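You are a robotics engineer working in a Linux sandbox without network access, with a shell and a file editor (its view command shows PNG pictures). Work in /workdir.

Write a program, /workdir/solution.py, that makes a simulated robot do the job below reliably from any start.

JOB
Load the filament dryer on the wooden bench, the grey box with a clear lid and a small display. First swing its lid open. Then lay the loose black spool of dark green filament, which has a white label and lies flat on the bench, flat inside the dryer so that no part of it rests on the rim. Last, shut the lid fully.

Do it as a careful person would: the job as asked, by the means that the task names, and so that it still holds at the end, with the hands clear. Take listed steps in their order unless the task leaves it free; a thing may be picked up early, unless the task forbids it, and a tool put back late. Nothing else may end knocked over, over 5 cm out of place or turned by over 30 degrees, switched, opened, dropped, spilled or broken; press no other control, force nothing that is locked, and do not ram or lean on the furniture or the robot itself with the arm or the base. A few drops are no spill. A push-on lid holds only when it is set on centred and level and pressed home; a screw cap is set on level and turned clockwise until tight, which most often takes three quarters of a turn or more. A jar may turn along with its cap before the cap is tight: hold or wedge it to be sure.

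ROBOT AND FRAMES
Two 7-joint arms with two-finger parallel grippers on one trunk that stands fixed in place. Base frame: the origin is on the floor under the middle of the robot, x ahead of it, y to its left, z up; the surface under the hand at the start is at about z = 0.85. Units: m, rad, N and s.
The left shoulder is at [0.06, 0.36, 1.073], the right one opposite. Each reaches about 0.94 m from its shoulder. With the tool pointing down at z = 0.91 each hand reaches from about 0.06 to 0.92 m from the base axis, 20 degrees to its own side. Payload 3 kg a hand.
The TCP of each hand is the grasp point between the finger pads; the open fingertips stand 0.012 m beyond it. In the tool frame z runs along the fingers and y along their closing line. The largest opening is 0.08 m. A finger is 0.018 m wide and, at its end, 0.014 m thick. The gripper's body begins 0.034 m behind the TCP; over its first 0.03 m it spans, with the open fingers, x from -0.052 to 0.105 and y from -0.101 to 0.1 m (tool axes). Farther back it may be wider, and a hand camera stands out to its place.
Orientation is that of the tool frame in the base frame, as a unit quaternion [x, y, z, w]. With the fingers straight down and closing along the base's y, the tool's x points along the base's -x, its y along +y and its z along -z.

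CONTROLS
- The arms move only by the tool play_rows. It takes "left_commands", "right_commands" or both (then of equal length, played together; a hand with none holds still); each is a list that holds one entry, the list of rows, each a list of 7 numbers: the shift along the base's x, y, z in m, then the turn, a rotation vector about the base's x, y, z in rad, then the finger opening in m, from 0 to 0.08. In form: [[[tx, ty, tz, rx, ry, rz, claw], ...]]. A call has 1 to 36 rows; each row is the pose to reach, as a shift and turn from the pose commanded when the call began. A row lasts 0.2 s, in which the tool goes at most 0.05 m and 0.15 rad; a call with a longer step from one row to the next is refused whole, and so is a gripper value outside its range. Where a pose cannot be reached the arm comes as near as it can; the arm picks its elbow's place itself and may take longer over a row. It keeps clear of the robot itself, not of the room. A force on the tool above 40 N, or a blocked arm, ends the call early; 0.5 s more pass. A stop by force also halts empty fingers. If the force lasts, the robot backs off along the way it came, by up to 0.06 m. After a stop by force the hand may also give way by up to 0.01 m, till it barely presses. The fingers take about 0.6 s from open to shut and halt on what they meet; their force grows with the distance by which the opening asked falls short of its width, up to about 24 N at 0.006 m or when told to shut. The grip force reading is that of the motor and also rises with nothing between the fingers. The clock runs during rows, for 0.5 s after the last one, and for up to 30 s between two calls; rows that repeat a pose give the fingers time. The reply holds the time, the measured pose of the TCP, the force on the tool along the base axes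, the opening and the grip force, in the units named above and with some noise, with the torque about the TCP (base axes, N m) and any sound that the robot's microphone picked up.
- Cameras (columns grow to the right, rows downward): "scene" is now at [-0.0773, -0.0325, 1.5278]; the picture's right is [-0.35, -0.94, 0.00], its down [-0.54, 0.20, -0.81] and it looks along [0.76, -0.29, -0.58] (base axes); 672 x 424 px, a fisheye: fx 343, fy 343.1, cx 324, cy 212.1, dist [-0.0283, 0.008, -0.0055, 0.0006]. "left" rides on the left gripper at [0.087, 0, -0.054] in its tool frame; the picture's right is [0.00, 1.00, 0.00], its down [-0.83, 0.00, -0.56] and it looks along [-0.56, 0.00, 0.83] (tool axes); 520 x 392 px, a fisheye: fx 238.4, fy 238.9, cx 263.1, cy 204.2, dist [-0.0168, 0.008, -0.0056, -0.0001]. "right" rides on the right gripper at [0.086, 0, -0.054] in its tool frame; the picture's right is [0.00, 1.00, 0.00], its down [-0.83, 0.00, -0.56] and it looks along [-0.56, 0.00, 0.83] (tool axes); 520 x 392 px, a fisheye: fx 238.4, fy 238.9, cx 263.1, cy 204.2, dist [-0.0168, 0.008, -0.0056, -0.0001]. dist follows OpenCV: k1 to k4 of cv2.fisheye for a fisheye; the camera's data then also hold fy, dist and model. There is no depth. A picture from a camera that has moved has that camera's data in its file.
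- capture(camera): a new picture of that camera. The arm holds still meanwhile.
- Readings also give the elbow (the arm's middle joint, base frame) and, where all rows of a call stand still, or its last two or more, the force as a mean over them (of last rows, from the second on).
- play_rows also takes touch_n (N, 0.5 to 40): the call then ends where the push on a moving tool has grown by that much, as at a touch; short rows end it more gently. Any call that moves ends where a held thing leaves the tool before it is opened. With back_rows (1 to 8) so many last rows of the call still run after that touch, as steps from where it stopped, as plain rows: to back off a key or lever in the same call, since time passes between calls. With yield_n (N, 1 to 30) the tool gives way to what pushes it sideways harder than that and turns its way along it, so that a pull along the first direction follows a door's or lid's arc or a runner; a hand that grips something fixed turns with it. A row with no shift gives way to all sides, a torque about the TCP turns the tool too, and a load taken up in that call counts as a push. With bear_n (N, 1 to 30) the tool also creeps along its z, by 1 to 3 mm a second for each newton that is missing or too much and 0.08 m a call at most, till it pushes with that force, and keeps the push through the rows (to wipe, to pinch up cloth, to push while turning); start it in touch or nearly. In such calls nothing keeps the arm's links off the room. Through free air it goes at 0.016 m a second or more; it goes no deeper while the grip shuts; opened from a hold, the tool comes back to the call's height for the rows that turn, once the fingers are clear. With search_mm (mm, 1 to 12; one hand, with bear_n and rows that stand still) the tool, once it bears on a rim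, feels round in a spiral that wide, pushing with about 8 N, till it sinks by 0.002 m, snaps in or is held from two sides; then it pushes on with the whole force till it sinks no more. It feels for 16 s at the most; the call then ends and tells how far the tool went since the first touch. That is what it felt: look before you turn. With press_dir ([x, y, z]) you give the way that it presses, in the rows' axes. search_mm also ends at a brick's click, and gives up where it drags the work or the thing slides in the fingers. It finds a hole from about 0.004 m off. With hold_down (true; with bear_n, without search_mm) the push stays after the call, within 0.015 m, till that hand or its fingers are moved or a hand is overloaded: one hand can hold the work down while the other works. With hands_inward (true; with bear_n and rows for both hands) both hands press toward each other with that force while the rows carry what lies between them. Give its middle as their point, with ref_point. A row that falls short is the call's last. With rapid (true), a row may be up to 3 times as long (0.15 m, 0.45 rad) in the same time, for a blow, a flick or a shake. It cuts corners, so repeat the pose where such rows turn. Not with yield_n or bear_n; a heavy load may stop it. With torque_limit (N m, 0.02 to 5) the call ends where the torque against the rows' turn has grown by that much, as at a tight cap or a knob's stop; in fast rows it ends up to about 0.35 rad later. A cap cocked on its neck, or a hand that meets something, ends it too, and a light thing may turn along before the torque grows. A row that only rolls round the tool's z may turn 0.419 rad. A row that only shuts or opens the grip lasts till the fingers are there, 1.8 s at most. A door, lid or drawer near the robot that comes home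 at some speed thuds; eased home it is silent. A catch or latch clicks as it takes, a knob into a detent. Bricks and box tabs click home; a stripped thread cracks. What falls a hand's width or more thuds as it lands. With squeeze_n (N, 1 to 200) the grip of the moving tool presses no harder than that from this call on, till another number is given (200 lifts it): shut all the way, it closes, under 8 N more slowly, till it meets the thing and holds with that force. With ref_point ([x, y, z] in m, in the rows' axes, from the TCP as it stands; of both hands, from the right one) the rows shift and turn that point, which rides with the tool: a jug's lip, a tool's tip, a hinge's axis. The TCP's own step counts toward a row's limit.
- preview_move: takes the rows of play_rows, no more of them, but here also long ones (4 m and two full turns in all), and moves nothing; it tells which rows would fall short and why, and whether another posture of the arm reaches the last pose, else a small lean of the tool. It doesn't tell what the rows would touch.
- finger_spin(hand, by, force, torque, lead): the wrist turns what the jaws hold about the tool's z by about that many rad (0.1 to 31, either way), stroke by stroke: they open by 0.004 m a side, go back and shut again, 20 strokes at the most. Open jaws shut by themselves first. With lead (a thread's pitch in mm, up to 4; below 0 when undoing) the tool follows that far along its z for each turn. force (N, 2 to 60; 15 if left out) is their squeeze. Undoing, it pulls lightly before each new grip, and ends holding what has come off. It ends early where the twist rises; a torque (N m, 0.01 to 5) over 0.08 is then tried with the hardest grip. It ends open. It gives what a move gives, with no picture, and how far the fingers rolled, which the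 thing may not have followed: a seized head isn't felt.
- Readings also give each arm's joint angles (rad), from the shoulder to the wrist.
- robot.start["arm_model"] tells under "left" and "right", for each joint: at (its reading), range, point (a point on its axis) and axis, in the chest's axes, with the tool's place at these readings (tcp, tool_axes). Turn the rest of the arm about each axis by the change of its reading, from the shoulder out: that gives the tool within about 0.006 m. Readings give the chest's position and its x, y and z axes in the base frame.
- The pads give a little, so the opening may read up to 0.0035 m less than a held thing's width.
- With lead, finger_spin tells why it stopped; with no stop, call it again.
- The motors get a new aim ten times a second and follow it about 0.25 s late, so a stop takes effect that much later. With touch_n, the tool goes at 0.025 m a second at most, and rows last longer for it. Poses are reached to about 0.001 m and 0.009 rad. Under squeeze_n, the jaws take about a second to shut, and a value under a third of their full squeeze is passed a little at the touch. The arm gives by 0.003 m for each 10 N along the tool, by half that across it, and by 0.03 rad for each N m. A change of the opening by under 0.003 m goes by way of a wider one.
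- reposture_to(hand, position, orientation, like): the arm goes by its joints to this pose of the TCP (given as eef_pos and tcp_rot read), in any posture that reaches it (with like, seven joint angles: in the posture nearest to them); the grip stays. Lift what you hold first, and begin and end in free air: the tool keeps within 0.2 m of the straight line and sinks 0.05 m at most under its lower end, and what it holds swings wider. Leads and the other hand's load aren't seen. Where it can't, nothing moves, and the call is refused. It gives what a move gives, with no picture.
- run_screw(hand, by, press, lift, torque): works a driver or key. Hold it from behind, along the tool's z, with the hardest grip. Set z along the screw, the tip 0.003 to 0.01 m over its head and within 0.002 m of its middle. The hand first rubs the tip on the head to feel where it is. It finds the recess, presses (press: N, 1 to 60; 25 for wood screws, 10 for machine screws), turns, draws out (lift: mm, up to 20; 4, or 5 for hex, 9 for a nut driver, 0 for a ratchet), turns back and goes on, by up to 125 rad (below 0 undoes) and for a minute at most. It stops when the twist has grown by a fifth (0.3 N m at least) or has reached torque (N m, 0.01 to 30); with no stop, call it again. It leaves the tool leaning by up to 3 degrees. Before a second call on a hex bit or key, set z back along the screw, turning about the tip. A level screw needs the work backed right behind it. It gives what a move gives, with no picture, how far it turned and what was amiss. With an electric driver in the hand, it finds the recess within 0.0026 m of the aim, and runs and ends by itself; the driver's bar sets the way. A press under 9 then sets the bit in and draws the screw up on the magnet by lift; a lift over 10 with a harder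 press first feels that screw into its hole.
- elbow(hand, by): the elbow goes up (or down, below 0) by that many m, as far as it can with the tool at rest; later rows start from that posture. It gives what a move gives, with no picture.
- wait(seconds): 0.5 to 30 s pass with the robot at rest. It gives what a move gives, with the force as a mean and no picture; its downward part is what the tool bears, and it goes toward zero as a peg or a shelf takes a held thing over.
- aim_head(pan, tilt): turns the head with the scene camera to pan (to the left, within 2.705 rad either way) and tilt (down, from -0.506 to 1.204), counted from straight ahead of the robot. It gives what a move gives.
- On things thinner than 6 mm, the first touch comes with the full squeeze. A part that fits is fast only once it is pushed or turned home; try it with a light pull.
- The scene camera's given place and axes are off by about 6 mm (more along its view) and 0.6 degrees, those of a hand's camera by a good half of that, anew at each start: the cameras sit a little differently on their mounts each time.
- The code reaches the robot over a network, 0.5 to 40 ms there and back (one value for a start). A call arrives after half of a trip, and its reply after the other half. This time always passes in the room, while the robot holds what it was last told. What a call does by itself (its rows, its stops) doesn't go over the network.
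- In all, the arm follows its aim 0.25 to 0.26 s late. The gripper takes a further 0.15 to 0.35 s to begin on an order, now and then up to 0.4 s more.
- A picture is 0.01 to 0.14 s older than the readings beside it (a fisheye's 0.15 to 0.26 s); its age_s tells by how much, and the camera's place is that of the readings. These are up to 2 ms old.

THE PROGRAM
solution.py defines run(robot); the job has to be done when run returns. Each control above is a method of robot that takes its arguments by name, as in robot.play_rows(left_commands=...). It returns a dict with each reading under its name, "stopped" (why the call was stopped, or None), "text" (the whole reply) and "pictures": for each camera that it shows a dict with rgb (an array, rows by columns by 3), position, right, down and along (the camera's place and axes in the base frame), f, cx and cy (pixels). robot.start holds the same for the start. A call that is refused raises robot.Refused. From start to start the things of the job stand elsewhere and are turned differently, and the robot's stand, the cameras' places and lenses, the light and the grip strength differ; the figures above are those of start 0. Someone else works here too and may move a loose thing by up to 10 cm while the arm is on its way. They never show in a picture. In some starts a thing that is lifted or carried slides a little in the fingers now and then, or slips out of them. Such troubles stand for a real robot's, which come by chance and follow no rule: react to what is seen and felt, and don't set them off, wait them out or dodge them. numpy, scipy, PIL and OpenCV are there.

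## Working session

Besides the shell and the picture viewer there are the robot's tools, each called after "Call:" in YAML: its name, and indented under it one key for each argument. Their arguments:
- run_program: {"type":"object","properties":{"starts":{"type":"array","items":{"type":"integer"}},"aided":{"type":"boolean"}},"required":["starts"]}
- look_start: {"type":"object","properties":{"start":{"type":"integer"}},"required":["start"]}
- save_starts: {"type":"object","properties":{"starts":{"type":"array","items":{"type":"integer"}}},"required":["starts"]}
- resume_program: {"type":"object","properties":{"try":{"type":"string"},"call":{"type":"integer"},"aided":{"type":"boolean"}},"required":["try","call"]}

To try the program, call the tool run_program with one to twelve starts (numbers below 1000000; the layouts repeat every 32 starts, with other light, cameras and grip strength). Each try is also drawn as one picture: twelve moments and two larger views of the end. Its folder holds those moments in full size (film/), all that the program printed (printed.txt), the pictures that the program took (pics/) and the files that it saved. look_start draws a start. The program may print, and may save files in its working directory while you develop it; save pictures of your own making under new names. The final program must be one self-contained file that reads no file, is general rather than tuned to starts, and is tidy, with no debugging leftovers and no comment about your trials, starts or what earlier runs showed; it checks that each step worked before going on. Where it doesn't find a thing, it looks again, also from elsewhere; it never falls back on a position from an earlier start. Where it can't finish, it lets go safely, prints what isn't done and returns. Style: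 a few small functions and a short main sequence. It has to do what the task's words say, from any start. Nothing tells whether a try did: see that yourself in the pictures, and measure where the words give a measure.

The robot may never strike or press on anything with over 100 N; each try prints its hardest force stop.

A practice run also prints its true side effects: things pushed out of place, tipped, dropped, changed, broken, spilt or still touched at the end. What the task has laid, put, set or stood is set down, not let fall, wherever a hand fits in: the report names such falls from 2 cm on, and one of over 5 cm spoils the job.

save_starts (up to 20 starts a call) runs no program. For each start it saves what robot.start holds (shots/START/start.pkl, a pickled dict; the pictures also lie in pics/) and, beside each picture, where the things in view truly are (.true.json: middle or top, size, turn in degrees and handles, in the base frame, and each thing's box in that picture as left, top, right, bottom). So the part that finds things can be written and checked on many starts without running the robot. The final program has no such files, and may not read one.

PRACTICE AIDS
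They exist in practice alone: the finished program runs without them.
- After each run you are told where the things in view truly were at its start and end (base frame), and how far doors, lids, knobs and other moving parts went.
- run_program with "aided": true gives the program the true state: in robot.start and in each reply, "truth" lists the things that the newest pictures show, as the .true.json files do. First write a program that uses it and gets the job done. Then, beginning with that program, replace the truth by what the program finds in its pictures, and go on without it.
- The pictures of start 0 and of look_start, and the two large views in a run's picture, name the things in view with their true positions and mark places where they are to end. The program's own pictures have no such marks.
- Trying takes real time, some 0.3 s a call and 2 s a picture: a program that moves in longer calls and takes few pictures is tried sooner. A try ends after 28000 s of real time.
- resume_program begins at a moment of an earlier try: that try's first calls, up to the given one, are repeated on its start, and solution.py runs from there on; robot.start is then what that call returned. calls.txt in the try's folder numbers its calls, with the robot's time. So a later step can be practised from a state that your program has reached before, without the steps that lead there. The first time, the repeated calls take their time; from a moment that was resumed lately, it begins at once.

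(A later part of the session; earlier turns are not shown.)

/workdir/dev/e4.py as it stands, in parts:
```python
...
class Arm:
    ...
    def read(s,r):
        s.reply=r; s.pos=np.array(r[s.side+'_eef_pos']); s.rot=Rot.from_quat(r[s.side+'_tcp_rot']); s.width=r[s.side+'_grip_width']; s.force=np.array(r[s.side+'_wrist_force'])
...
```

View /workdir/dev/m.png

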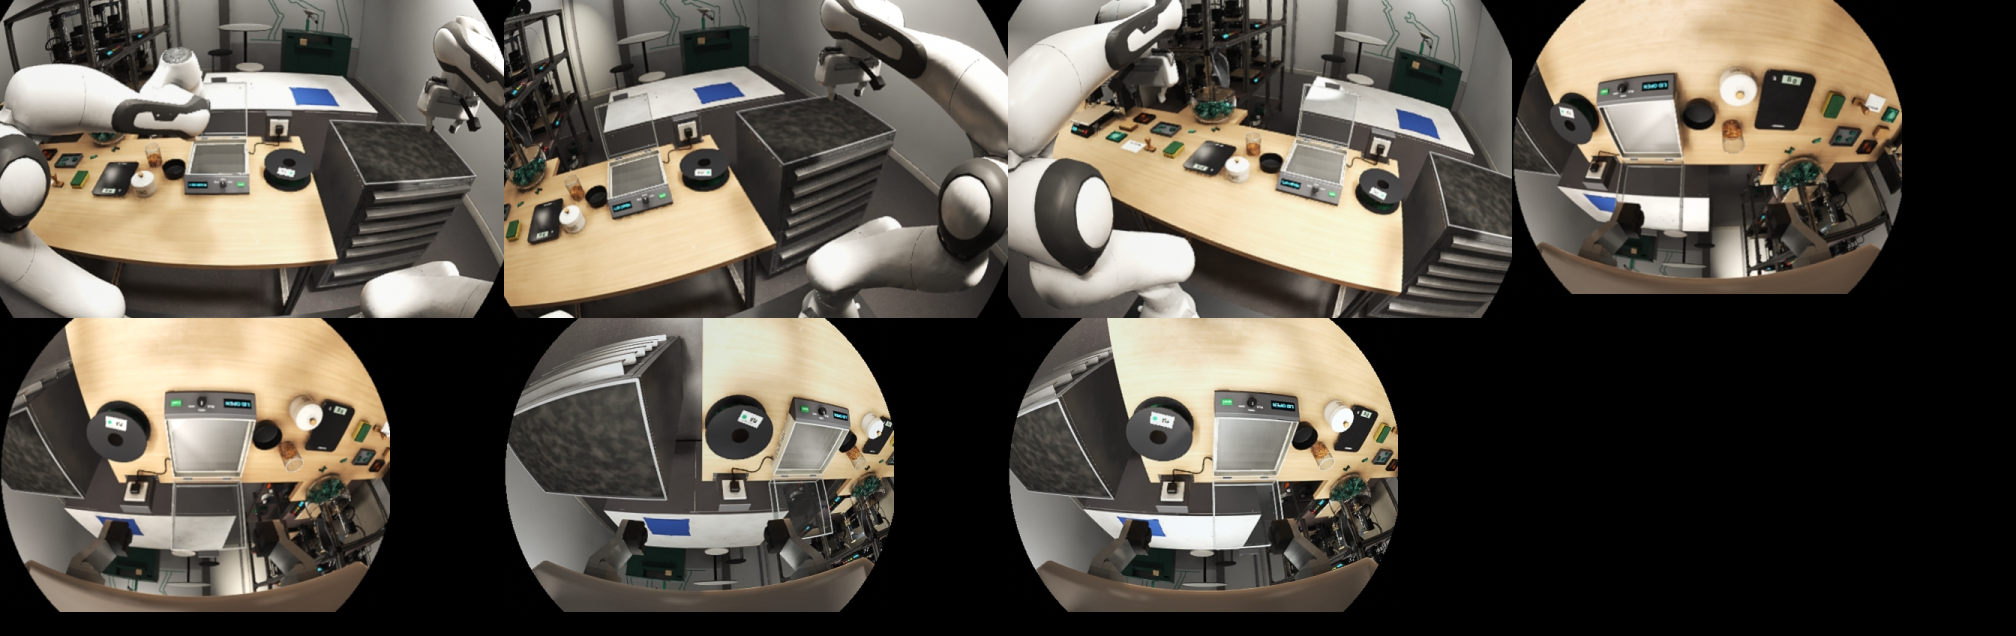

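```bash
cd /workdir && cat dev/core.py
```

```text
"""Opens the filament dryer, lays the spool in its tray and shuts the lid.

Lengths are in m and angles in degrees. The dryer's frame has its origin in the
middle of the tray floor, x toward the hinge, y to the left and z up. The lid's
frame has its origin on the hinge and the same axes while the lid is shut.
"""
from collections import namedtuple
from contextlib import suppress
from itertools import chain, product

import cv2
import numpy as np
from scipy.ndimage import distance_transform_edt, map_coordinates
from scipy.optimize import least_squares
from scipy.signal import fftconvolve
from scipy.spatial.transform import Rotation

BENCH_Z = 0.85
TRAY_Z = BENCH_Z + 0.04
RIM_Z = TRAY_Z + 0.023
TRAY_HALF = 0.115
HINGE = np.array([0.126, 0.0, 0.023])
KEY = np.array([-0.159, -0.09, 0.0])
PANEL_FOOT, PANEL_SLOPE = np.array([-0.179, 0.0, -0.031]), np.array([0.683, 0.0, 0.73])
TAB_EDGE = np.array([-0.275, 0.012, 0.041])     # lid frame: under the tab's front edge
SIDE_WALL = np.array([-0.208, 0.1205, 0.003])   # lid frame: near the left wall's free end
LID_REST = 72.0    # balanced over its hinge, the lid stays put here
LID_OPEN = 105.0   # its stop, on which it lies once it is past upright

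SPOOL_RADIUS, BORE_RADIUS, SPOOL_HEIGHT = 0.1, 0.026, 0.066
BORE_DEPTH = 0.004   # the TCP goes this far into the bore
SPREAD = 0.04        # a wider opening than the bore allows
REACH = 0.765        # from the shoulder, with the fingers pointing down

UP = np.array([0.0, 0.0, 1.0])
MOUNT_SPREAD = [0.002] * 3 + [0.2] * 3   # how far a camera may sit from its given pose
EDGE, LINE = 0, 1                        # a step in colour; a thin bright line
CELL = 0.004
GRID = np.stack(np.mgrid[0.1:1.0:CELL, -0.6:0.6:CELL, 0:1], axis=-1)[:, :, 0]

Pose = namedtuple("Pose", "place rot opening")
Dryer = namedtuple("Dryer", "x y yaw lid", defaults=[None])
Spool = namedtuple("Spool", "top axis")
Match = namedtuple("Match", "pixels across offset clear")
Fit = namedtuple("Fit", "share values mount")


class Unfinished(Exception):
    """The job cannot be carried on."""


# ---------------------------------------------------------------- frames

def turn(axis, angle):
    return Rotation.from_euler(axis, angle, degrees=True)


def tool(yaw=0.0, pitch=0.0, roll=0.0):
    """Fingers down, rolled about themselves, leaning forward by pitch, heading yaw."""
    return turn("z", yaw) * turn("y", 180 - pitch) * turn("z", roll)


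def on_dryer(dryer, points):
    return points @ turn("z", dryer.yaw).as_matrix().T + [dryer.x, dryer.y, TRAY_Z]


def on_lid(dryer, angle, points):
    return on_dryer(dryer, HINGE + points @ turn("y", angle).as_matrix().T)


def drawn_back(pose, distance):
    return pose._replace(place=pose.place - pose.rot.apply([0, 0, distance]))


# ---------------------------------------------------------------- arms

class Arm:
    """One arm with its camera, moved through poses given in the base frame."""

    def __init__(self, robot, side):
        self.robot, self.side, self.opening = robot, side, 0.08
        self.shoulder = np.array(robot.start["arm_model"][side]["point"][0][:2])
        self.mount = np.zeros(6)
        self.note(robot.start)

    def note(self, reply):
        self.place = np.array(reply[self.side + "_eef_pos"])
        self.rot = Rotation.from_quat(reply[self.side + "_tcp_rot"])
        self.width = reply[self.side + "_grip_width"]
        self.joints = np.array(reply[self.side + "_joint angles"])
        self.stopped = reply["stopped"]

    def play(self, rows, **options):
        self.opening = rows[-1][6]
        self.note(self.robot.play_rows(**{self.side + "_commands": [rows]}, **options))

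    def follow(self, poses, step=0.04, **options):
        """Goes through the poses in straight lines; True if it got to the last one."""
        origin = last = Pose(self.place, self.rot, self.opening)
        path = []
        for pose in poses:
            shift, twist = pose.place - last.place, (pose.rot * last.rot.inv()).as_rotvec()
            count = int(max(np.linalg.norm(shift) / step, np.linalg.norm(twist) / 0.12)) + 1
            path += [Pose(last.place + shift * k, Rotation.from_rotvec(twist * k) * last.rot,
                          pose.opening) for k in np.arange(1, count + 1) / count]
            last = pose
        for first in range(0, len(path), 36):
            part = path[first:first + 36]
            self.play([np.r_[p.place - origin.place, (p.rot * origin.rot.inv()).as_rotvec(),
                             p.opening].tolist() for p in part], **options)
            origin = part[-1]
            if self.stopped or np.linalg.norm(self.place - origin.place) > 0.008:
                return False
        return True

    def go(self, place, rot=None, **options):
        rot = self.rot if rot is None else rot
        return self.follow([Pose(np.asarray(place), rot, self.opening)], **options)

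    def grip(self, opening, **options):
        self.play([[0, 0, 0, 0, 0, 0, opening]] * 2, **options)

    def look(self, camera=None):
        camera = camera or self.side
        self.note(self.robot.wait(seconds=0.5))
        return self.robot.capture(camera=camera)["pictures"][camera]

    def distance(self, places):
        return np.linalg.norm(places[..., :2] - self.shoulder, axis=-1)

    def unwind(self):
        """Raises the elbow and takes shoulder and wrist away from their joint limits."""
        self.note(self.robot.elbow(hand=self.side, by=0.3))
        if np.abs(self.joints[[0, 2, 4]]).max() > 1.0:
            with suppress(self.robot.Refused):
                self.note(self.robot.reposture_to(
                    hand=self.side, position=self.place.tolist(),
                    orientation=self.rot.as_quat().tolist(), like=[0, 0, 0, 1.8, 0, 1.3, 0]))

    def park(self):
        """Goes up and out to its own side, clear of the bench and the other arm."""
        if self.place[2] < 1.1:
            self.go([*self.place[:2], 1.1])
        self.go([0.35, 0.5 * np.sign(self.shoulder[1]), 1.3], tool())


# ---------------------------------------------------------------- pictures

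def camera_axes(picture):
    return np.array([picture["right"], picture["down"], picture["along"]])


def project(picture, points):
    """The pixels at which a fisheye camera shows these points."""
    local = (points - picture["position"]) @ camera_axes(picture).T
    radius = np.hypot(local[..., 0], local[..., 1]) + 1e-9
    angle = np.minimum(np.arctan2(radius, local[..., 2]), 1.5)
    scale = angle * np.polyval([*picture["dist"][::-1], 1], angle ** 2) / radius
    return (local[..., :2] * scale[..., None] * [picture["f"], picture["fy"]]
            + [picture["cx"], picture["cy"]])


def remounted(picture, mount):
    """The picture with its camera shifted and turned by mount, along the camera's own axes."""
    axes = camera_axes(picture)
    right, down, along = Rotation.from_rotvec(mount[3:], degrees=True).apply(np.eye(3)) @ axes
    return dict(picture, position=picture["position"] + mount[:3] @ axes,
                right=right, down=down, along=along)


def shades(picture, pixels):
    """Log red, green and blue at these pixels, so that differences don't depend on the light."""
    where = [pixels[..., 1], pixels[..., 0]]
    return np.log(25 + np.stack([
        map_coordinates(picture["rgb"][..., channel], where, np.float32, order=1)
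        for channel in range(3)], axis=-1))


def top_view(picture, height):
    """The picture laid out over GRID on the level plane at this height."""
    return shades(picture, project(picture, GRID + height * UP))


def peaks(score, blur, count):
    """The places in GRID of the highest local maxima of a score."""
    score = cv2.GaussianBlur(score, (0, 0), blur / CELL)
    found = score == cv2.dilate(score, np.ones((9, 9)))
    return GRID[found][np.argsort(-score[found])[:count], :2]


# ---------------------------------------------------------------- fitting outlines

def strokes(*corners):
    """Cuts a chain of corners into short strokes of five points each."""
    pieces = []
    for start, end in zip(corners, corners[1:]):
        count = int(np.ceil(np.linalg.norm(np.subtract(end, start)) / 0.03))
        pieces += list(np.linspace(start, end, 5 * count + 2)[1:-1].reshape(count, 5, 3))
    return pieces


def match(picture, points, kinds, reach):
    """Finds each stroke in the picture, up to reach pixels to the side of where it is drawn."""
    pixels = project(picture, points)
    across = np.gradient(pixels, axis=1)[..., ::-1] * [-1, 1]
    across /= np.linalg.norm(across, axis=-1, keepdims=True) + 1e-9
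    offsets = np.arange(-reach, reach + 0.1, 0.25)
    shifts = np.add.outer([-2.5, -1, 0, 1, 2.5], offsets)[..., None, None, None]
    far_left, left, middle, right, far_right = shades(picture, pixels + shifts * across)
    edge = np.linalg.norm((right - left).mean(axis=2), axis=-1)
    line = 3 * np.maximum(middle - np.maximum(far_left, far_right), 0)[..., 2].mean(axis=2)
    clear = np.where(kinds == LINE, line, edge).T
    best = np.argmax(clear * (1 - 0.5 * (offsets / max(reach, 1)) ** 2), axis=1)
    return Match(pixels, across, offsets[best], clear[np.arange(len(best)), best])


def fit(pictures, outline, kinds, guess, spread):
    """Lays outline(values) onto one camera's pictures, allowing for how that camera is mounted."""
    state = prior = np.r_[guess, np.zeros(6)]
    spread = np.r_[spread, MOUNT_SPREAD]

    def misses(state):
        points = outline(state[:-6])
        drawn = [project(remounted(picture, state[-6:]), points) for picture in pictures]
        return np.concatenate([((pixels - found.pixels) * found.across).sum(-1).mean(-1) - found.offset
                               for pixels, found in zip(drawn, matches)])

    for reach in (12, 8, 5, 3, 3):
        matches = [match(remounted(picture, state[-6:]), outline(state[:-6]), kinds, reach)
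                   for picture in pictures]
        clear = np.minimum(np.concatenate([found.clear for found in matches]) / 0.3, 1)
        for _ in range(3):
            trust = clear / np.hypot(1, 4 * misses(state) / reach)
            state = least_squares(lambda s: np.r_[trust * misses(s), (s - prior) / spread],
                                  state, x_scale=spread).x
    return Fit(np.mean(clear * np.exp(-misses(state) ** 2)), state[:-6], state[-6:])


def best_fit(fits, least_share):
    return max((found for found in fits if found.share > least_share),
               key=lambda found: found.share, default=None)


# ---------------------------------------------------------------- seeing the dryer

def frame(middle, height):
    """The corners of the tray's rim or of the lid's frame, the front two first."""
    return [[middle + 0.1205 * x, 0.1205 * y, height]
            for x, y in ((-1, -1), (-1, 1), (1, 1), (1, -1), (-1, -1))]


def edges_and_lines(edges, lines):
    return np.array(edges + lines), np.repeat([EDGE, LINE], [len(edges), len(lines)])


def body_outline():
    """The control panel's border, its display and the tray's rim, in the dryer's frame."""
    border = (-0.123, 0.063), (-0.123, 0), (0.123, 0), (0.123, 0.063)
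    display = (0.032, 0.02), (0.108, 0.02), (0.108, 0.046), (0.032, 0.046), (0.032, 0.02)
    border, display = (strokes(*[PANEL_FOOT + [0, y, 0] + rise * PANEL_SLOPE for y, rise in corners])
                       for corners in (border, display))
    return edges_and_lines(border + display, strokes(*frame(0, RIM_Z - TRAY_Z)))


def lid_outline():
    """The dark tab and the bright frame of the clear lid, in the lid's frame."""
    tab = (-0.251, -0.035), (-0.275, -0.035), (-0.275, 0.035), (-0.251, 0.035)
    low, high = frame(-0.127, 0.003), frame(-0.127, 0.055)
    return edges_and_lines(strokes(*[[x, y, 0.046] for x, y in tab]),
                           strokes(low[3], low[0], low[1], low[2]) + strokes(low[0], *high)
                           + strokes(low[1], high[1]))


def dryer_guesses(picture):
    """Where a green key and a cyan display lie as far apart as on the dryer's panel."""
    red, green, blue = np.moveaxis(top_view(picture, TRAY_Z), -1, 0)
    keys = peaks(np.maximum(green - np.maximum(red, blue), 0), 0.008, 6)
    displays = peaks(np.maximum(np.minimum(green, blue) - red, 0), 0.016, 6)
    for key, display in product(keys, displays):
        span = display - key
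        if abs(np.linalg.norm(span) - 0.16) < 0.025:
            yaw = np.degrees(np.arctan2(-span[0], span[1]))
            yield [*(key - turn("z", yaw).apply(KEY)[:2]), yaw]


def fit_dryer(pictures):
    points, kinds = body_outline()
    return best_fit([fit(pictures, lambda values: on_dryer(Dryer(*values), points),
                         kinds, guess, [0.02, 0.02, 5])
                     for picture in pictures for guess in dryer_guesses(picture)], 0.45)


def lid_guess(pictures, dryer):
    """The angle at which most of the lid shows, leaving out what could be the tray's rim."""
    outline, kinds = lid_outline()

    def shown(angle):
        points = on_lid(dryer, angle, outline)
        clear = sum(np.minimum(match(picture, points, kinds, 0).clear, 0.6) for picture in pictures)
        return clear[points[:, 2, 2] > RIM_Z + 0.015].sum()

    return max(np.arange(0, LID_OPEN + 1, 0.5), key=shown)


def fit_with_lid(pictures, body):
    """Refines a fit of the dryer's body together with the lid's angle."""
    angle = lid_guess([remounted(view, body.mount) for view in pictures], Dryer(*body.values))
    if angle > 90:
        return body._replace(values=np.r_[body.values, LID_OPEN])
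    (base, base_kinds), (lid, lid_kinds) = body_outline(), lid_outline()
    return fit(pictures, lambda v: np.r_[on_dryer(Dryer(*v), base), on_lid(Dryer(*v), v[3], lid)],
               np.r_[base_kinds, lid_kinds], [*body.values, angle], [0.02, 0.02, 5, 5])


# ---------------------------------------------------------------- seeing the spool

def spool_lean(values):
    return Rotation.from_rotvec([*values[3:], 0], degrees=True)


def ring(values, radius, count):
    """A circle on the upper flange, whose middle and two angles of tilt are given by values."""
    angles = 2 * np.pi * np.arange(count) / count
    flat = radius * np.c_[np.cos(angles), np.sin(angles), np.zeros(count)]
    return spool_lean(values).apply(flat) + values[:3]


def spool_outline(values):
    return np.r_[ring(values, SPOOL_RADIUS, 120), ring(values, BORE_RADIUS, 50)].reshape(-1, 5, 3)


def fit_spool(picture, guess):
    """Clutter has edges enough to fit any circle, but not the flange's plain face."""
    found = fit([picture], spool_outline, EDGE, guess, [0.02, 0.02, 0.01, 10, 10])
    face = shades(picture, project(picture, ring(found.values, 0.06, 72))).mean(axis=-1)
    return found._replace(share=found.share - 3 * np.median(np.abs(np.diff(face))))


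def spool_guesses(picture, height):
    """Middles around which edges run as they do around the spool's flange and bore."""
    view = cv2.GaussianBlur(top_view(picture, height), (0, 0), 1)
    slope = np.gradient(view, axis=0) + 1j * np.gradient(view, axis=1)
    heading = (slope ** 2).sum(axis=-1) / ((np.abs(slope) ** 2).sum(axis=-1) + 0.01)
    steps = CELL * np.arange(-30, 31)
    spokes = np.add.outer(steps, 1j * steps)
    rings = sum(np.exp(-((np.abs(spokes) - radius) / CELL) ** 2)
                for radius in (SPOOL_RADIUS, BORE_RADIUS))
    score = fftconvolve(heading, rings * np.exp(-2j * np.angle(spokes)), mode="same").real
    return [[*middle, height, 0, 0] for middle in peaks(score, CELL, 3)]


def see_spool(picture):
    """The spool, lying flat on the bench or the tray floor or else leaning; None if it isn't seen."""
    levels = np.array([BENCH_Z, TRAY_Z, RIM_Z]) + SPOOL_HEIGHT
    found = best_fit([fit_spool(picture, guess)
                      for level in levels for guess in spool_guesses(picture, level)], 0.52)
    if found is None:
        return None
    top, lean = found.values[:3], spool_lean(found.values)
    if lean.magnitude() < np.radians(3.5):
        return Spool(np.r_[top[:2], min(levels, key=lambda level: abs(level - top[2]))], UP)
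    return Spool(top, lean.apply(UP))


# ---------------------------------------------------------------- looking for things

def outlooks(left, right):
    """Pictures of the bench: first as the arms stand, then from one place after another."""
    for pan in (0.0, -0.4, 0.4):
        left.robot.aim_head(pan=pan, tilt=0.65)
        yield left.look("scene")
        left.park()
        right.park()
    for arm, y in product((left, right), (0.3, 0.05)):
        arm.go([0.5, y * np.sign(arm.shoulder[1]), 1.28], tool(0, 15))
        picture = arm.look()
        arm.park()
        yield picture


def survey(arm, rough):
    """Measures dryer and lid from close by, in two views that also tell how the camera sits."""
    arm.follow([Pose(on_dryer(rough, [-0.19, 0, 0.28]), tool(rough.yaw, 15), 0.08)])
    arm.unwind()
    pictures = [arm.look()]
    arm.go(on_dryer(rough, [-0.15, 0.05, 0.27]), tool(rough.yaw, 30, 90))
    pictures.append(arm.look())
    body = fit_dryer(pictures)
    if body is None:
        return None
    _, values, arm.mount = fit_with_lid(pictures, body)
    return Dryer(*values)


def find_dryer(left, right, last_seen=None):
    fits = (fit_dryer([picture]) for picture in outlooks(left, right))
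    for rough in chain([last_seen], (found and Dryer(*found.values) for found in fits)):
        dryer = rough and survey(left, rough)
        if dryer:
            return dryer
    raise Unfinished("the dryer is not to be seen")


def find_spool(left, right):
    for picture in outlooks(left, right):
        spool = see_spool(picture)
        if spool:
            return spool
    raise Unfinished("the spool is not to be seen")


def bare_bench(picture):
    """For each cell of GRID, how far the bright bench top around it is free of edges."""
    view = cv2.GaussianBlur(top_view(picture, BENCH_Z), (0, 0), 1)
    edges = np.hypot(*np.gradient(view, axis=(0, 1))).max(axis=-1) > 0.05
    bright = view[..., 0] > np.percentile(view[..., 0], 90) - 0.5
    return CELL * distance_transform_edt(bright & ~edges)


def free_place(left, right, spool):
    """A roomy patch of bench that both hands reach, not far from the spool."""
    shared = np.maximum(left.distance(GRID), right.distance(GRID)) < REACH - 0.08
    for picture in outlooks(left, right):
        room = bare_bench(picture)
        fits = shared & (room > SPOOL_RADIUS + 0.02)
        if fits.any():
            places = GRID[fits] + BENCH_Z * UP
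            return places[np.argmax(room[fits] - 0.1 * np.linalg.norm(places - spool.top, axis=1))]
    raise Unfinished("there is no room to pass the spool from hand to hand")


# ---------------------------------------------------------------- moving the lid

def fork_pose(dryer, angle, slack=0.0):
    """The tab lies loosely between the fingers, slack above the lower one."""
    pitch = 48 - 13 * angle / LID_REST
    slant = np.radians(90 - pitch - angle)
    along = np.array([np.cos(slant), 0, -np.sin(slant)])
    across = np.array([np.sin(slant), 0, np.cos(slant)])
    opening = 0.025 if angle > 30 else 0.055    # wide enough to pass over the lid's top
    tip = TAB_EDGE + 0.015 * (along if slant > 0 else np.array([1, 0, 0]))
    place = on_lid(dryer, angle, tip - 0.012 * along + (opening / 2 - slack) * across)
    return Pose(place, tool(dryer.yaw, pitch, 90), opening)


def pinch_pose(dryer, angle, opening):
    return Pose(on_lid(dryer, angle, SIDE_WALL), tool(dryer.yaw, 63), opening)


def slide_onto(arm, pose):
    """Comes in along the fingers, the last part by touch; backs out if it meets anything."""
    if (arm.follow([drawn_back(pose, 0.08)]) and arm.follow([drawn_back(pose, 0.035)])
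            and arm.follow([pose], touch_n=3)):
        return True
    arm.go(arm.place - arm.rot.apply([0, 0, 0.06]))
    return False


def swing_by_tab(arm, dryer, goal):
    """Carries the lid between shut and its resting angle."""
    if not slide_onto(arm, fork_pose(dryer, dryer.lid, 0.009)):
        return
    arc = [fork_pose(dryer, angle) for angle in np.linspace(dryer.lid, goal, 25)]
    if arm.follow(arc[:-2]):
        arm.follow(arc[-2:] + [fork_pose(dryer, goal, 0.009)], step=0.002)
    arm.go(arm.place - arm.rot.apply([0, 0, 0.08]), step=0.015)


def swing_by_wall(arm, dryer, goal):
    """Carries the lid between its resting angle and wide open, where the tab is out of reach."""
    start = pinch_pose(dryer, dryer.lid, 0.04)
    if not slide_onto(arm, start):
        return
    arm.grip(0.0, squeeze_n=4)
    arm.grip(0.0, yield_n=1.5)
    if 0.0015 < arm.width < 0.008:
        sideways = arm.rot.apply([0, 1, 0])
        offset = sideways * ((arm.place - start.place) @ sideways)
        arc = [pinch_pose(dryer, angle, 0.0) for angle in np.linspace(dryer.lid, goal, 16)]
        arm.follow([pose._replace(place=pose.place + offset) for pose in arc])
    arm.grip(0.04, squeeze_n=200)
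    arm.go(arm.place - arm.rot.apply([0, 0, 0.07]), step=0.02)


def open_lid(left, right, dryer):
    for _ in range(6):
        if dryer.lid < LID_REST - 12:
            swing_by_tab(left, dryer, LID_REST)
        elif dryer.lid < LID_OPEN:
            swing_by_wall(left, dryer, LID_OPEN - 1.5)
        dryer = find_dryer(left, right, dryer)
        if dryer.lid == LID_OPEN:
            return dryer
    raise Unfinished("the lid would not open")


def shut_lid(left, right, dryer):
    for _ in range(6):
        if dryer.lid > LID_REST + 2.5:
            swing_by_wall(left, dryer, LID_REST)
        else:
            swing_by_tab(left, dryer, 0.0)
        dryer = find_dryer(left, right, dryer)
        if dryer.lid < 1.0:
            return dryer
    raise Unfinished("the lid would not shut")


# ---------------------------------------------------------------- moving the spool

def hover_pose(spool):
    lean = Rotation.align_vectors(spool.axis, UP)[0]
    return Pose(spool.top + 0.11 * spool.axis, lean * tool(), 0.0)


def holding(arm):
    return arm.opening == SPREAD and 0.012 < arm.width < SPREAD - 0.008


def hold_spool(arm, spool):
    """Puts the shut fingers into the bore and spreads them; True if they bear on it."""
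    if (arm.go(spool.top + 0.03 * spool.axis, hover_pose(spool).rot)
            and arm.go(spool.top - BORE_DEPTH * spool.axis, touch_n=5)):
        arm.grip(SPREAD)
    return holding(arm)


def carry(arm, goal):
    """Carries the held spool high enough to clear the rim until it is over the goal."""
    height = max(arm.place[2] + 0.01, RIM_Z + 0.02 + SPOOL_HEIGHT - BORE_DEPTH)
    if arm.go([*arm.place[:2], height], step=0.025) and holding(arm):
        arm.go([*goal[:2], height], tool(), step=0.025)


def set_down(arm):
    """Lowers the spool, if it is still held, until it stands; returns where it should lie."""
    if holding(arm):
        arm.go([*arm.place[:2], BENCH_Z + SPOOL_HEIGHT - BORE_DEPTH - 0.012], touch_n=6)
    return Spool(arm.place + BORE_DEPTH * UP, UP)


def let_go(arm):
    arm.grip(0.0)
    arm.go(arm.place - arm.rot.apply([0, 0, 0.11]))


def move_spool(arm, spool, goal):
    """One attempt to pick the spool up and set it down at the goal; returns where to look for it."""
    if hold_spool(arm, spool):
        carry(arm, goal)
        spool = set_down(arm)
    let_go(arm)
    return spool


def in_tray(spool, dryer):
    """Whether the spool lies level, down on the tray floor and inside the rim."""
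    offset = turn("z", -dryer.yaw).apply(spool.top - on_dryer(dryer, SPOOL_HEIGHT * UP))
    return (np.allclose(spool.axis, UP) and abs(offset[2]) < 0.005
            and np.abs(offset[:2]).max() < TRAY_HALF - SPOOL_RADIUS + 0.004)


def load_spool(left, right, dryer):
    """The left hand loads; the right one first fetches a spool that lies too far for it."""
    spool, arm, halfway = find_spool(left, right), left, None
    for _ in range(16):
        too_far = left.distance(spool.top) > max(REACH, right.distance(spool.top))
        if too_far and arm is left:
            left.park()
            arm, halfway = right, free_place(left, right, spool)
        elif arm is right and not too_far:
            right.park()
            arm = left
        arm.follow([hover_pose(spool)])
        expected, spool = spool, see_spool(remounted(arm.look(), arm.mount))
        if spool is None:
            spool = find_spool(left, right)
        elif np.linalg.norm(spool.top - expected.top) > 0.03:
            continue    # look again from straight above it
        elif in_tray(spool, dryer):
            dryer = find_dryer(left, right, dryer)
            if in_tray(spool, dryer):
                return dryer
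        else:
            spool = move_spool(arm, spool, halfway if too_far else on_dryer(dryer, UP))
    raise Unfinished("the spool would not come to lie flat in the tray")


# ---------------------------------------------------------------- the job

def run(robot):
    left, right = Arm(robot, "left"), Arm(robot, "right")
    to_do = {"open the lid": open_lid, "lay the spool in the dryer": load_spool,
             "shut the lid": shut_lid}
    try:
        right.park()
        dryer = find_dryer(left, right)
        for name, step in list(to_do.items()):
            dryer = step(left, right, dryer)
            del to_do[name]
    except (Unfinished, robot.Refused) as reason:
        print(f"Not done: {', '.join(to_do)} ({reason}).")
    for arm in (left, right):
        if holding(arm):
            set_down(arm)
            let_go(arm)
        arm.park()
```

```bash
cd /workdir && cat dev/log_hooks.py dev/l.sh dev/logs.sh; ls runs | tail -20; grep -n "STOP" -B6 -A10 runs/024_start50/log.txt | cut -c1-220 | head -80
```

```text
# ======================= DEV HOOKS
import pickle, time, sys
LOG=open('log.txt','w'); K={}; NS=[0]
def log(*a): LOG.write(' '.join(map(str,a))+'\n'); LOG.flush()
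_note=Arm.note
def note(s,r):
    _note(s,r)
    f=sys._getframe(1); names=[]
    while f and len(names)<6: names.append(f.f_code.co_name); f=f.f_back
    tag=next((n for n in names if n not in('play','follow','go','grip','look','note')),'')
    ex=[l[:170].replace('hand out of reach, approached as far as the arm can','OOR') for l in r['text'].split('\n') if (':' not in l[:25] or 'sound' in l.lower() or 'hear' in l.lower()) and 'joints allow' not in l and 'stopped in' not in l]
    if names[0]!='look' or ex: log(f"{r['clock']:5.1f} {s.side[0]} {tag} p={np.round(s.place,3)} F={np.array(r[s.side+'_wrist_force'])} w={s.width} el={np.round(r[s.side+'_elbow'],2)} q={np.round(s.joints,1)}",'STOP '+r['stopped'].split(':',1)[-1][:70] if r['stopped'] else '',ex or '')
Arm.note=note
class Spy:
    def __init__(s,robot): s._r=robot; s._see(robot.start)
    def _see(s,r): 
        K.update({t['name']:t for t in r.get('truth') or [] if t['name']!='filament dryer'})
        if 'dryer lid' in K:
            L=K['dryer lid']; y=np.arctan2(-L['axis'][0],L['axis'][1])
            K['filament dryer']=dict(top=[round(L['pivot'][0]-.126*np.cos(y),4).item(),round(L['pivot'][1]-.126*np.sin(y),4).item(),.89],yaw=round(np.degrees(y)-90,2).item())
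    def __getattr__(s,n): return getattr(s._r,n)
    def capture(s,camera):
        r=s._r.capture(camera=camera); s._see(r); NS[0]+=1
        f=sys._getframe(1)
        while f.f_code.co_name in('look','<listcomp>','<genexpr>','outlooks'): f=f.f_back
        pickle.dump((r['pictures'][camera],dict(K)),open(f'{NS[0]:02d}_{f.f_code.co_name}_{camera}.pkl','wb'))
        if 'dryer lid' in K:
            t=K.get('part-used green spool',{}); log('    shot',NS[0],f.f_code.co_name,'TRUE lid',K['dryer lid']['now'],'dryer',K['filament dryer']['top'],K['filament dryer']['yaw']+90,'spool',t.get('centre'),t.get('tilt'))
        return r
SH=[[]]
_bf=best_fit
def best_fit(f,l): SH[0]=[float(round(x.share,2)) for x in sorted(f,key=lambda x:-x.share)][:5]; return _bf(f,l)
_sv=survey
def survey(arm,rough):
    d=_sv(arm,rough); log('  SEEN dryer',NS[0],d and np.round(d,4).tolist(),SH[0],np.round(arm.mount*[1e3,1e3,1e3,1,1,1],1)); return d
_ss=see_spool
def see_spool(p):
    s=_ss(p); log('  SEEN spool',NS[0],s and (np.round(s.top,4).tolist(),round(float(np.degrees(np.arccos(s.axis[2]))),1)),SH[0]); return s
_fp=free_place
def free_place(*a):
    p=_fp(*a); log('  SEEN free',np.round(p,3)); return p
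_run=run
def run(robot): _run(Spy(robot))
#!/bin/bash
dev/logs.sh ${1:-1} " == | -- |heard|STOP|SEEN spool|load_spool TRUE|not reach${2:+|$2}" 230 | sed -E 's/el=.*q=\[[^]]*\]//; s/STOP the force on the tool changed.*/TOUCH/; s/load_spool TRUE lid//; s/(SEEN spool .*\) \[[0-9.]*, [0-9.]*).*/\1]/'; cat $(ls -dt runs/*/ | head -1)/printed.txt
#!/bin/bash
# summary of the last N runs
for d in $(ls -dt runs/*/ | head -$1 | sort -V); do echo "== $d"; grep -E "$2" $d/log.txt | sed 's/  */ /g' | cut -c1-${3:-200}; done
016_start96
016_start97
016_start98
016_start99
017_start75
017_start76
017_start77
017_start80
017_start83
017_start84
017_start97
017_start98
018_start83
019_start83
020_start83
021_start84
022_start84
023_start49
024_start43
024_start50
20- 38.7 l survey p=[0.622 0.138 1.16 ] F=[-0.9  0.6  0.6] w=0.0795 el=[0.1  0.34 1.4 ] q=[ 0.1 -0.1  0.3  2.1 -0.3  0.6 -1. ]  
21-    shot 5 survey TRUE lid 72.6 dryer [0.77, 0.09, 0.89] 0.0 spool [0.708, -0.192, 0.883] 0
22-  SEEN dryer 5 [0.7706, 0.0894, 0.103, 72.9316] [0.77, 0.77, 0.2, 0.18, 0.17] [ 3.2 -0.5 -5.  -0.1  0.3  0.1]
23- 45.0 l slide_onto p=[0.767 0.21  1.148] F=[ 0.6 -0.5  1. ] w=0.0394 el=[0.22 0.33 1.36] q=[ 0.3  0.2 -0.2  1.8 -1.7  0.1  1.8]  
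24- 45.9 l slide_onto p=[0.806 0.21  1.13 ] F=[-0.7 -0.5  0.2] w=0.0394 el=[0.25 0.32 1.34] q=[ 0.3  0.4 -0.2  1.7 -1.6  0.   1.7]  
25- 47.9 l slide_onto p=[0.838 0.209 1.113] F=[0.1 0.5 0.8] w=0.0394 el=[0.28 0.32 1.31] q=[ 0.2  0.5 -0.1  1.6 -1.5  0.1  1.6]  
26: 54.7 l swing_by_wall p=[0.838 0.211 1.114] F=[ 0.3  1.7 -0.4] w=0.0045 el=[0.27 0.33 1.31] q=[ 0.2  0.5 -0.1  1.6 -1.5  0.1  1.6] STOP  the held thing left the tool; the commanded pose is now the measured  
27- 56.2 l swing_by_wall p=[0.839 0.211 1.114] F=[-0.1  1.6  0.6] w=0.0042 el=[0.27 0.33 1.31] q=[ 0.2  0.5 -0.1  1.6 -1.5  0.1  1.6]  
28- 59.9 l swing_by_wall p=[0.948 0.212 1.114] F=[ 1.5  1.  -1.3] w=0.0042 el=[0.35 0.34 1.21] q=[ 0.   0.9  0.2  1.  -1.   0.2  0.9]  
29- 61.2 l swing_by_wall p=[0.947 0.211 1.114] F=[ 0.3 -0.6 -0.9] w=0.0401 el=[0.36 0.34 1.21] q=[ 0.   0.9  0.2  1.  -1.   0.2  0.9]  
30- 62.7 l swing_by_wall p=[0.883 0.21  1.145] F=[ 0.1 -0.2 -0.1] w=0.0401 el=[0.3  0.34 1.29] q=[ 0.1  0.6  0.   1.4 -1.1  0.1  1.2]  
31- 65.8 l survey p=[0.583 0.091 1.17 ] F=[-0.3 -1.   0.3] w=0.0801 el=[0.11 0.32 1.39] q=[ 0.  -0.1  0.5  1.9 -0.1  1.   0.5]  
32- 66.6 l unwind p=[0.583 0.091 1.17 ] F=[ 0.8 -0.1  0. ] w=0.0801 el=[0.11 0.32 1.39] q=[ 0.  -0.1  0.5  1.9 -0.1  1.   0.5]  ['left OOR: row 1']
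33-    shot 6 survey TRUE lid 105.0 dryer [0.77, 0.091, 0.89] 0.0 spool [0.708, -0.192, 0.883] 0
34- 71.0 l survey p=[0.621 0.139 1.161] F=[-0.8  0.1 -0.1] w=0.0801 el=[0.1  0.33 1.4 ] q=[ 0.  -0.1  0.4  2.1 -0.3  0.6 -1. ]  
35-    shot 7 survey TRUE lid 105.0 dryer [0.77, 0.091, 0.89] 0.0 spool [0.708, -0.192, 0.883] 0
36-  SEEN dryer 7 [0.7706, 0.0904, 0.3627, 105.0] [0.76, 0.76, 0.19, 0.17, 0.16] [ 3.7 -0.4 -6.  -0.1  0.3  0.1]
```

```bash
cd /workdir && cat dev/core.py dev/log_hooks.py > solution.py && python -c "import ast;ast.parse(open('solution.py').read())"
```

```text
(no output)
```

Call:
run_program:
  starts: [128,129,130,131,132,133,134,135,136,137,138,139]

```text
start 128: the program ran to its end; ended at 187 s after 95 calls; force stops 0; side effects: none; picture: runs/025_start128/film.png
truly, at the start (base frame, m): dryer lid middle [0.665, 0.14, 0.952], turned to -0.0 degrees (shut 0.0, open 105.0); part-used green spool middle [0.421, -0.135, 0.883], turned 75.0 degrees; filament dryer top [0.67, 0.14, 0.89], turned -90.0 degrees
truly, at the end (base frame, m): dryer lid middle [0.665, 0.14, 0.952], turned to -0.0 degrees (shut 0.0, open 105.0); part-used green spool middle [0.672, 0.141, 0.923], turned 74.0 degrees; lid middle [0.52, 0.43, 0.918], turned -90.0 degrees
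truly, parts that move: dryer lid turns from 0 (shut) to 105 (open) degrees: -0 at the start, -0 to 105 on the way, -0 at the end; heat dial turns from -60 (shut) to 60 (open) degrees: -0 at the start, -0 to -0 on the way, -0 at the end; start key slides from 0 (shut) to 3 (open) mm: -0 at the start, -0 to -0 on the way, -0 at the end; bench scale tare button slides from 0 (shut) to 2 (open) mm: -0 at the start, -0 to -0 on the way, -0 at the end

start 129: the program ran to its end; ended at 188 s after 104 calls; force stops 0; side effects: none; picture: runs/025_start129/film.png
truly, at the start (base frame, m): dryer lid middle [0.765, 0.09, 0.952], turned to -0.0 degrees (shut 0.0, open 105.0); part-used green spool middle [0.573, -0.195, 0.883], turned -44.0 degrees; filament dryer top [0.77, 0.09, 0.89], turned -90.0 degrees
truly, at the end (base frame, m): dryer lid middle [0.766, 0.091, 0.952], turned to -0.0 degrees (shut 0.0, open 105.0); part-used green spool middle [0.773, 0.089, 0.923], turned -40.0 degrees
truly, parts that move: dryer lid turns from 0 (shut) to 105 (open) degrees: -0 at the start, -0 to 105 on the way, -0 at the end; heat dial turns from -60 (shut) to 60 (open) degrees: -0 at the start, -0 to -0 on the way, 0 at the end; start key slides from 0 (shut) to 3 (open) mm: -0 at the start, -0 to -0 on the way, -0 at the end; bench scale tare button slides from 0 (shut) to 2 (open) mm: -0 at the start, -0 to -0 on the way, -0 at the end

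start 130: the program ran to its end; ended at 176 s after 94 calls; force stops 0; side effects: none; picture: runs/025_start130/film.png
truly, at the start (base frame, m): dryer lid middle [0.765, 0.14, 0.952], turned to -0.0 degrees (shut 0.0, open 105.0); part-used green spool middle [0.617, -0.135, 0.883], turned 57.0 degrees; filament dryer top [0.77, 0.14, 0.89], turned -90.0 degrees
truly, at the end (base frame, m): dryer lid middle [0.766, 0.14, 0.952], turned to -0.0 degrees (shut 0.0, open 105.0); part-used green spool middle [0.773, 0.14, 0.923], turned 57.0 degrees
truly, parts that move: dryer lid turns from 0 (shut) to 105 (open) degrees: -0 at the start, -0 to 105 on the way, -0 at the end; heat dial turns from -60 (shut) to 60 (open) degrees: -0 at the start, -0 to -0 on the way, 0 at the end; start key slides from 0 (shut) to 3 (open) mm: -0 at the start, -0 to -0 on the way, -0 at the end

start 131: the program ran to its end; ended at 177 s after 94 calls; force stops 0; side effects: none; picture: runs/025_start131/film.png
truly, at the start (base frame, m): dryer lid middle [0.715, 0.09, 0.952], turned to -0.0 degrees (shut 0.0, open 105.0); part-used green spool middle [0.519, -0.155, 0.883], turned 6.0 degrees; filament dryer top [0.72, 0.09, 0.89], turned -90.0 degrees
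truly, at the end (base frame, m): dryer lid middle [0.716, 0.09, 0.952], turned to -0.0 degrees (shut 0.0, open 105.0); part-used green spool middle [0.72, 0.091, 0.923], turned 6.0 degrees
truly, parts that move: dryer lid turns from 0 (shut) to 105 (open) degrees: -0 at the start, -0 to 105 on the way, -0 at the end; heat dial turns from -60 (shut) to 60 (open) degrees: -0 at the start, -0 to -0 on the way, 0 at the end; start key slides from 0 (shut) to 3 (open) mm: -0 at the start, -0 to -0 on the way, -0 at the end; bench scale tare button slides from 0 (shut) to 2 (open) mm: -0 at the start, -0 to -0 on the way, -0 at the end

start 132: the program ran to its end; ended at 177 s after 94 calls; force stops 0; side effects: none; picture: runs/025_start132/film.png
truly, at the start (base frame, m): dryer lid middle [0.765, 0.14, 0.952], turned to -0.0 degrees (shut 0.0, open 105.0); part-used green spool middle [0.533, -0.128, 0.883], turned -95.0 degrees; filament dryer top [0.77, 0.14, 0.89], turned -90.0 degrees; lid middle [0.62, 0.43, 0.918], turned -90.0 degrees
truly, at the end (base frame, m): dryer lid middle [0.766, 0.14, 0.952], turned to -0.0 degrees (shut 0.0, open 105.0); part-used green spool middle [0.772, 0.138, 0.923], turned -95.0 degrees
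truly, parts that move: dryer lid turns from 0 (shut) to 105 (open) degrees: -0 at the start, -0 to 105 on the way, -0 at the end; heat dial turns from -60 (shut) to 60 (open) degrees: -0 at the start, -0 to -0 on the way, -0 at the end; start key slides from 0 (shut) to 3 (open) mm: -0 at the start, -0 to -0 on the way, -0 at the end; bench scale tare button slides from 0 (shut) to 2 (open) mm: -0 at the start, -0 to -0 on the way, -0 at the end

start 133: the program ran to its end; ended at 192 s after 105 calls; force stops 0; side effects: none; picture: runs/025_start133/film.png
truly, at the start (base frame, m): dryer lid middle [0.715, 0.14, 0.952], turned to -0.0 degrees (shut 0.0, open 105.0); part-used green spool middle [0.502, -0.153, 0.883], turned -10.0 degrees; filament dryer top [0.72, 0.14, 0.89], turned -90.0 degrees
truly, at the end (base frame, m): dryer lid middle [0.716, 0.14, 0.952], turned to -0.0 degrees (shut 0.0, open 105.0); part-used green spool middle [0.72, 0.142, 0.923], turned -9.0 degrees; lid middle [0.57, 0.43, 0.918], turned -90.0 degrees
truly, parts that move: dryer lid turns from 0 (shut) to 105 (open) degrees: -0 at the start, -0 to 105 on the way, -0 at the end; heat dial turns from -60 (shut) to 60 (open) degrees: -0 at the start, -0 to -0 on the way, -0 at the end; start key slides from 0 (shut) to 3 (open) mm: -0 at the start, -0 to -0 on the way, -0 at the end; bench scale tare button slides from 0 (shut) to 2 (open) mm: -0 at the start, -0 to -0 on the way, -0 at the end

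start 134: the program ran to its end; ended at 220 s after 120 calls; force stops 1, the hardest at 40 N; side effects: none; picture: runs/025_start134/film.png
truly, at the start (base frame, m): dryer lid middle [0.765, 0.09, 0.952], turned to -0.0 degrees (shut 0.0, open 105.0); part-used green spool middle [0.639, -0.198, 0.883], turned -176.0 degrees; filament dryer top [0.77, 0.09, 0.89], turned -90.0 degrees
truly, at the end (base frame, m): dryer lid middle [0.765, 0.09, 0.952], turned to -0.0 degrees (shut 0.0, open 105.0); part-used green spool middle [0.769, 0.084, 0.923], turned -177.0 degrees
truly, parts that move: dryer lid turns from 0 (shut) to 105 (open) degrees: -0 at the start, -0 to 105 on the way, -0 at the end; heat dial turns from -60 (shut) to 60 (open) degrees: -0 at the start, -0 to -0 on the way, 0 at the end; start key slides from 0 (shut) to 3 (open) mm: -0 at the start, -0 to -0 on the way, -0 at the end; bench scale tare button slides from 0 (shut) to 2 (open) mm: -0 at the start, -0 to -0 on the way, -0 at the end

start 135: the program ran to its end; ended at 175 s after 94 calls; force stops 0; side effects: none; picture: runs/025_start135/film.png
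truly, at the start (base frame, m): dryer lid middle [0.715, 0.09, 0.952], turned to -0.0 degrees (shut 0.0, open 105.0); part-used green spool middle [0.512, -0.197, 0.883], turned 29.0 degrees; filament dryer top [0.72, 0.09, 0.89], turned -90.0 degrees
truly, at the end (base frame, m): dryer lid middle [0.715, 0.09, 0.952], turned to -0.0 degrees (shut 0.0, open 105.0); part-used green spool middle [0.719, 0.09, 0.923], turned 29.0 degrees
truly, parts that move: dryer lid turns from 0 (shut) to 105 (open) degrees: -0 at the start, -0 to 105 on the way, -0 at the end; heat dial turns from -60 (shut) to 60 (open) degrees: -0 at the start, -0 to -0 on the way, 0 at the end; start key slides from 0 (shut) to 3 (open) mm: -0 at the start, -0 to -0 on the way, -0 at the end

start 136: the program ran to its end; ended at 188 s after 104 calls; force stops 0; side effects: none; picture: runs/025_start136/film.png
truly, at the start (base frame, m): dryer lid middle [0.715, 0.09, 0.952], turned to -0.0 degrees (shut 0.0, open 105.0); part-used green spool middle [0.538, -0.187, 0.883], turned 36.0 degrees; filament dryer top [0.72, 0.09, 0.89], turned -90.0 degrees; lid middle [0.57, 0.38, 0.918], turned -90.0 degrees
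truly, at the end (base frame, m): dryer lid middle [0.715, 0.09, 0.952], turned to -0.0 degrees (shut 0.0, open 105.0); part-used green spool middle [0.721, 0.088, 0.923], turned 36.0 degrees
truly, parts that move: dryer lid turns from 0 (shut) to 105 (open) degrees: -0 at the start, -0 to 105 on the way, -0 at the end; heat dial turns from -60 (shut) to 60 (open) degrees: -0 at the start, -0 to -0 on the way, 0 at the end; start key slides from 0 (shut) to 3 (open) mm: -0 at the start, -0 to -0 on the way, -0 at the end; bench scale tare button slides from 0 (shut) to 2 (open) mm: -0 at the start, -0 to -0 on the way, -0 at the end

start 137: the program ran to its end; ended at 183 s after 95 calls; force stops 0; side effects: none; picture: runs/025_start137/film.png
truly, at the start (base frame, m): dryer lid middle [0.665, 0.14, 0.952], turned to -0.0 degrees (shut 0.0, open 105.0); part-used green spool middle [0.538, -0.113, 0.883], turned -11.0 degrees; filament dryer top [0.67, 0.14, 0.89], turned -90.0 degrees
truly, at the end (base frame, m): dryer lid middle [0.666, 0.14, 0.952], turned to -0.0 degrees (shut 0.0, open 105.0); part-used green spool middle [0.67, 0.146, 0.923], turned -8.0 degrees; lid middle [0.52, 0.43, 0.918], turned -90.0 degrees
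truly, parts that move: dryer lid turns from 0 (shut) to 105 (open) degrees: -0 at the start, -0 to 105 on the way, -0 at the end; heat dial turns from -60 (shut) to 60 (open) degrees: -0 at the start, -0 to -0 on the way, -0 at the end; start key slides from 0 (shut) to 3 (open) mm: -0 at the start, -0 to -0 on the way, -0 at the end; bench scale tare button slides from 0 (shut) to 2 (open) mm: -0 at the start, -0 to -0 on the way, -0 at the end

start 138: the program ran to its end; ended at 191 s after 105 calls; force stops 0; side effects: none; picture: runs/025_start138/film.png
truly, at the start (base frame, m): dryer lid middle [0.715, 0.14, 0.952], turned to -0.0 degrees (shut 0.0, open 105.0); part-used green spool middle [0.533, -0.146, 0.883], turned 140.0 degrees; filament dryer top [0.72, 0.14, 0.89], turned -90.0 degrees
truly, at the end (base frame, m): dryer lid middle [0.716, 0.14, 0.952], turned to -0.0 degrees (shut 0.0, open 105.0); part-used green spool middle [0.721, 0.132, 0.923], turned 142.0 degrees
truly, parts that move: dryer lid turns from 0 (shut) to 105 (open) degrees: -0 at the start, -0 to 105 on the way, -0 at the end; heat dial turns from -60 (shut) to 60 (open) degrees: -0 at the start, -0 to -0 on the way, -0 at the end; start key slides from 0 (shut) to 3 (open) mm: -0 at the start, -0 to -0 on the way, -0 at the end; bench scale tare button slides from 0 (shut) to 2 (open) mm: -0 at the start, -0 to -0 on the way, -0 at the end

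start 139: the program ran to its end; ended at 182 s after 95 calls; force stops 0; side effects: none; picture: runs/025_start139/film.png
truly, at the start (base frame, m): dryer lid middle [0.715, 0.14, 0.952], turned to -0.0 degrees (shut 0.0, open 105.0); part-used green spool middle [0.423, -0.153, 0.883], turned -165.0 degrees; filament dryer top [0.72, 0.14, 0.89], turned -90.0 degrees
truly, at the end (base frame, m): dryer lid middle [0.716, 0.14, 0.952], turned to -0.0 degrees (shut 0.0, open 105.0); part-used green spool middle [0.722, 0.139, 0.923], turned -165.0 degrees; lid middle [0.57, 0.43, 0.918], turned -90.0 degrees
truly, parts that move: dryer lid turns from 0 (shut) to 105 (open) degrees: -0 at the start, -0 to 105 on the way, -0 at the end; heat dial turns from -60 (shut) to 60 (open) degrees: -0 at the start, -0 to -0 on the way, -0 at the end; start key slides from 0 (shut) to 3 (open) mm: -0 at the start, -0 to -0 on the way, -0 at the end; bench scale tare button slides from 0 (shut) to 2 (open) mm: -0 at the start, -0 to -0 on the way, -0 at the end
```

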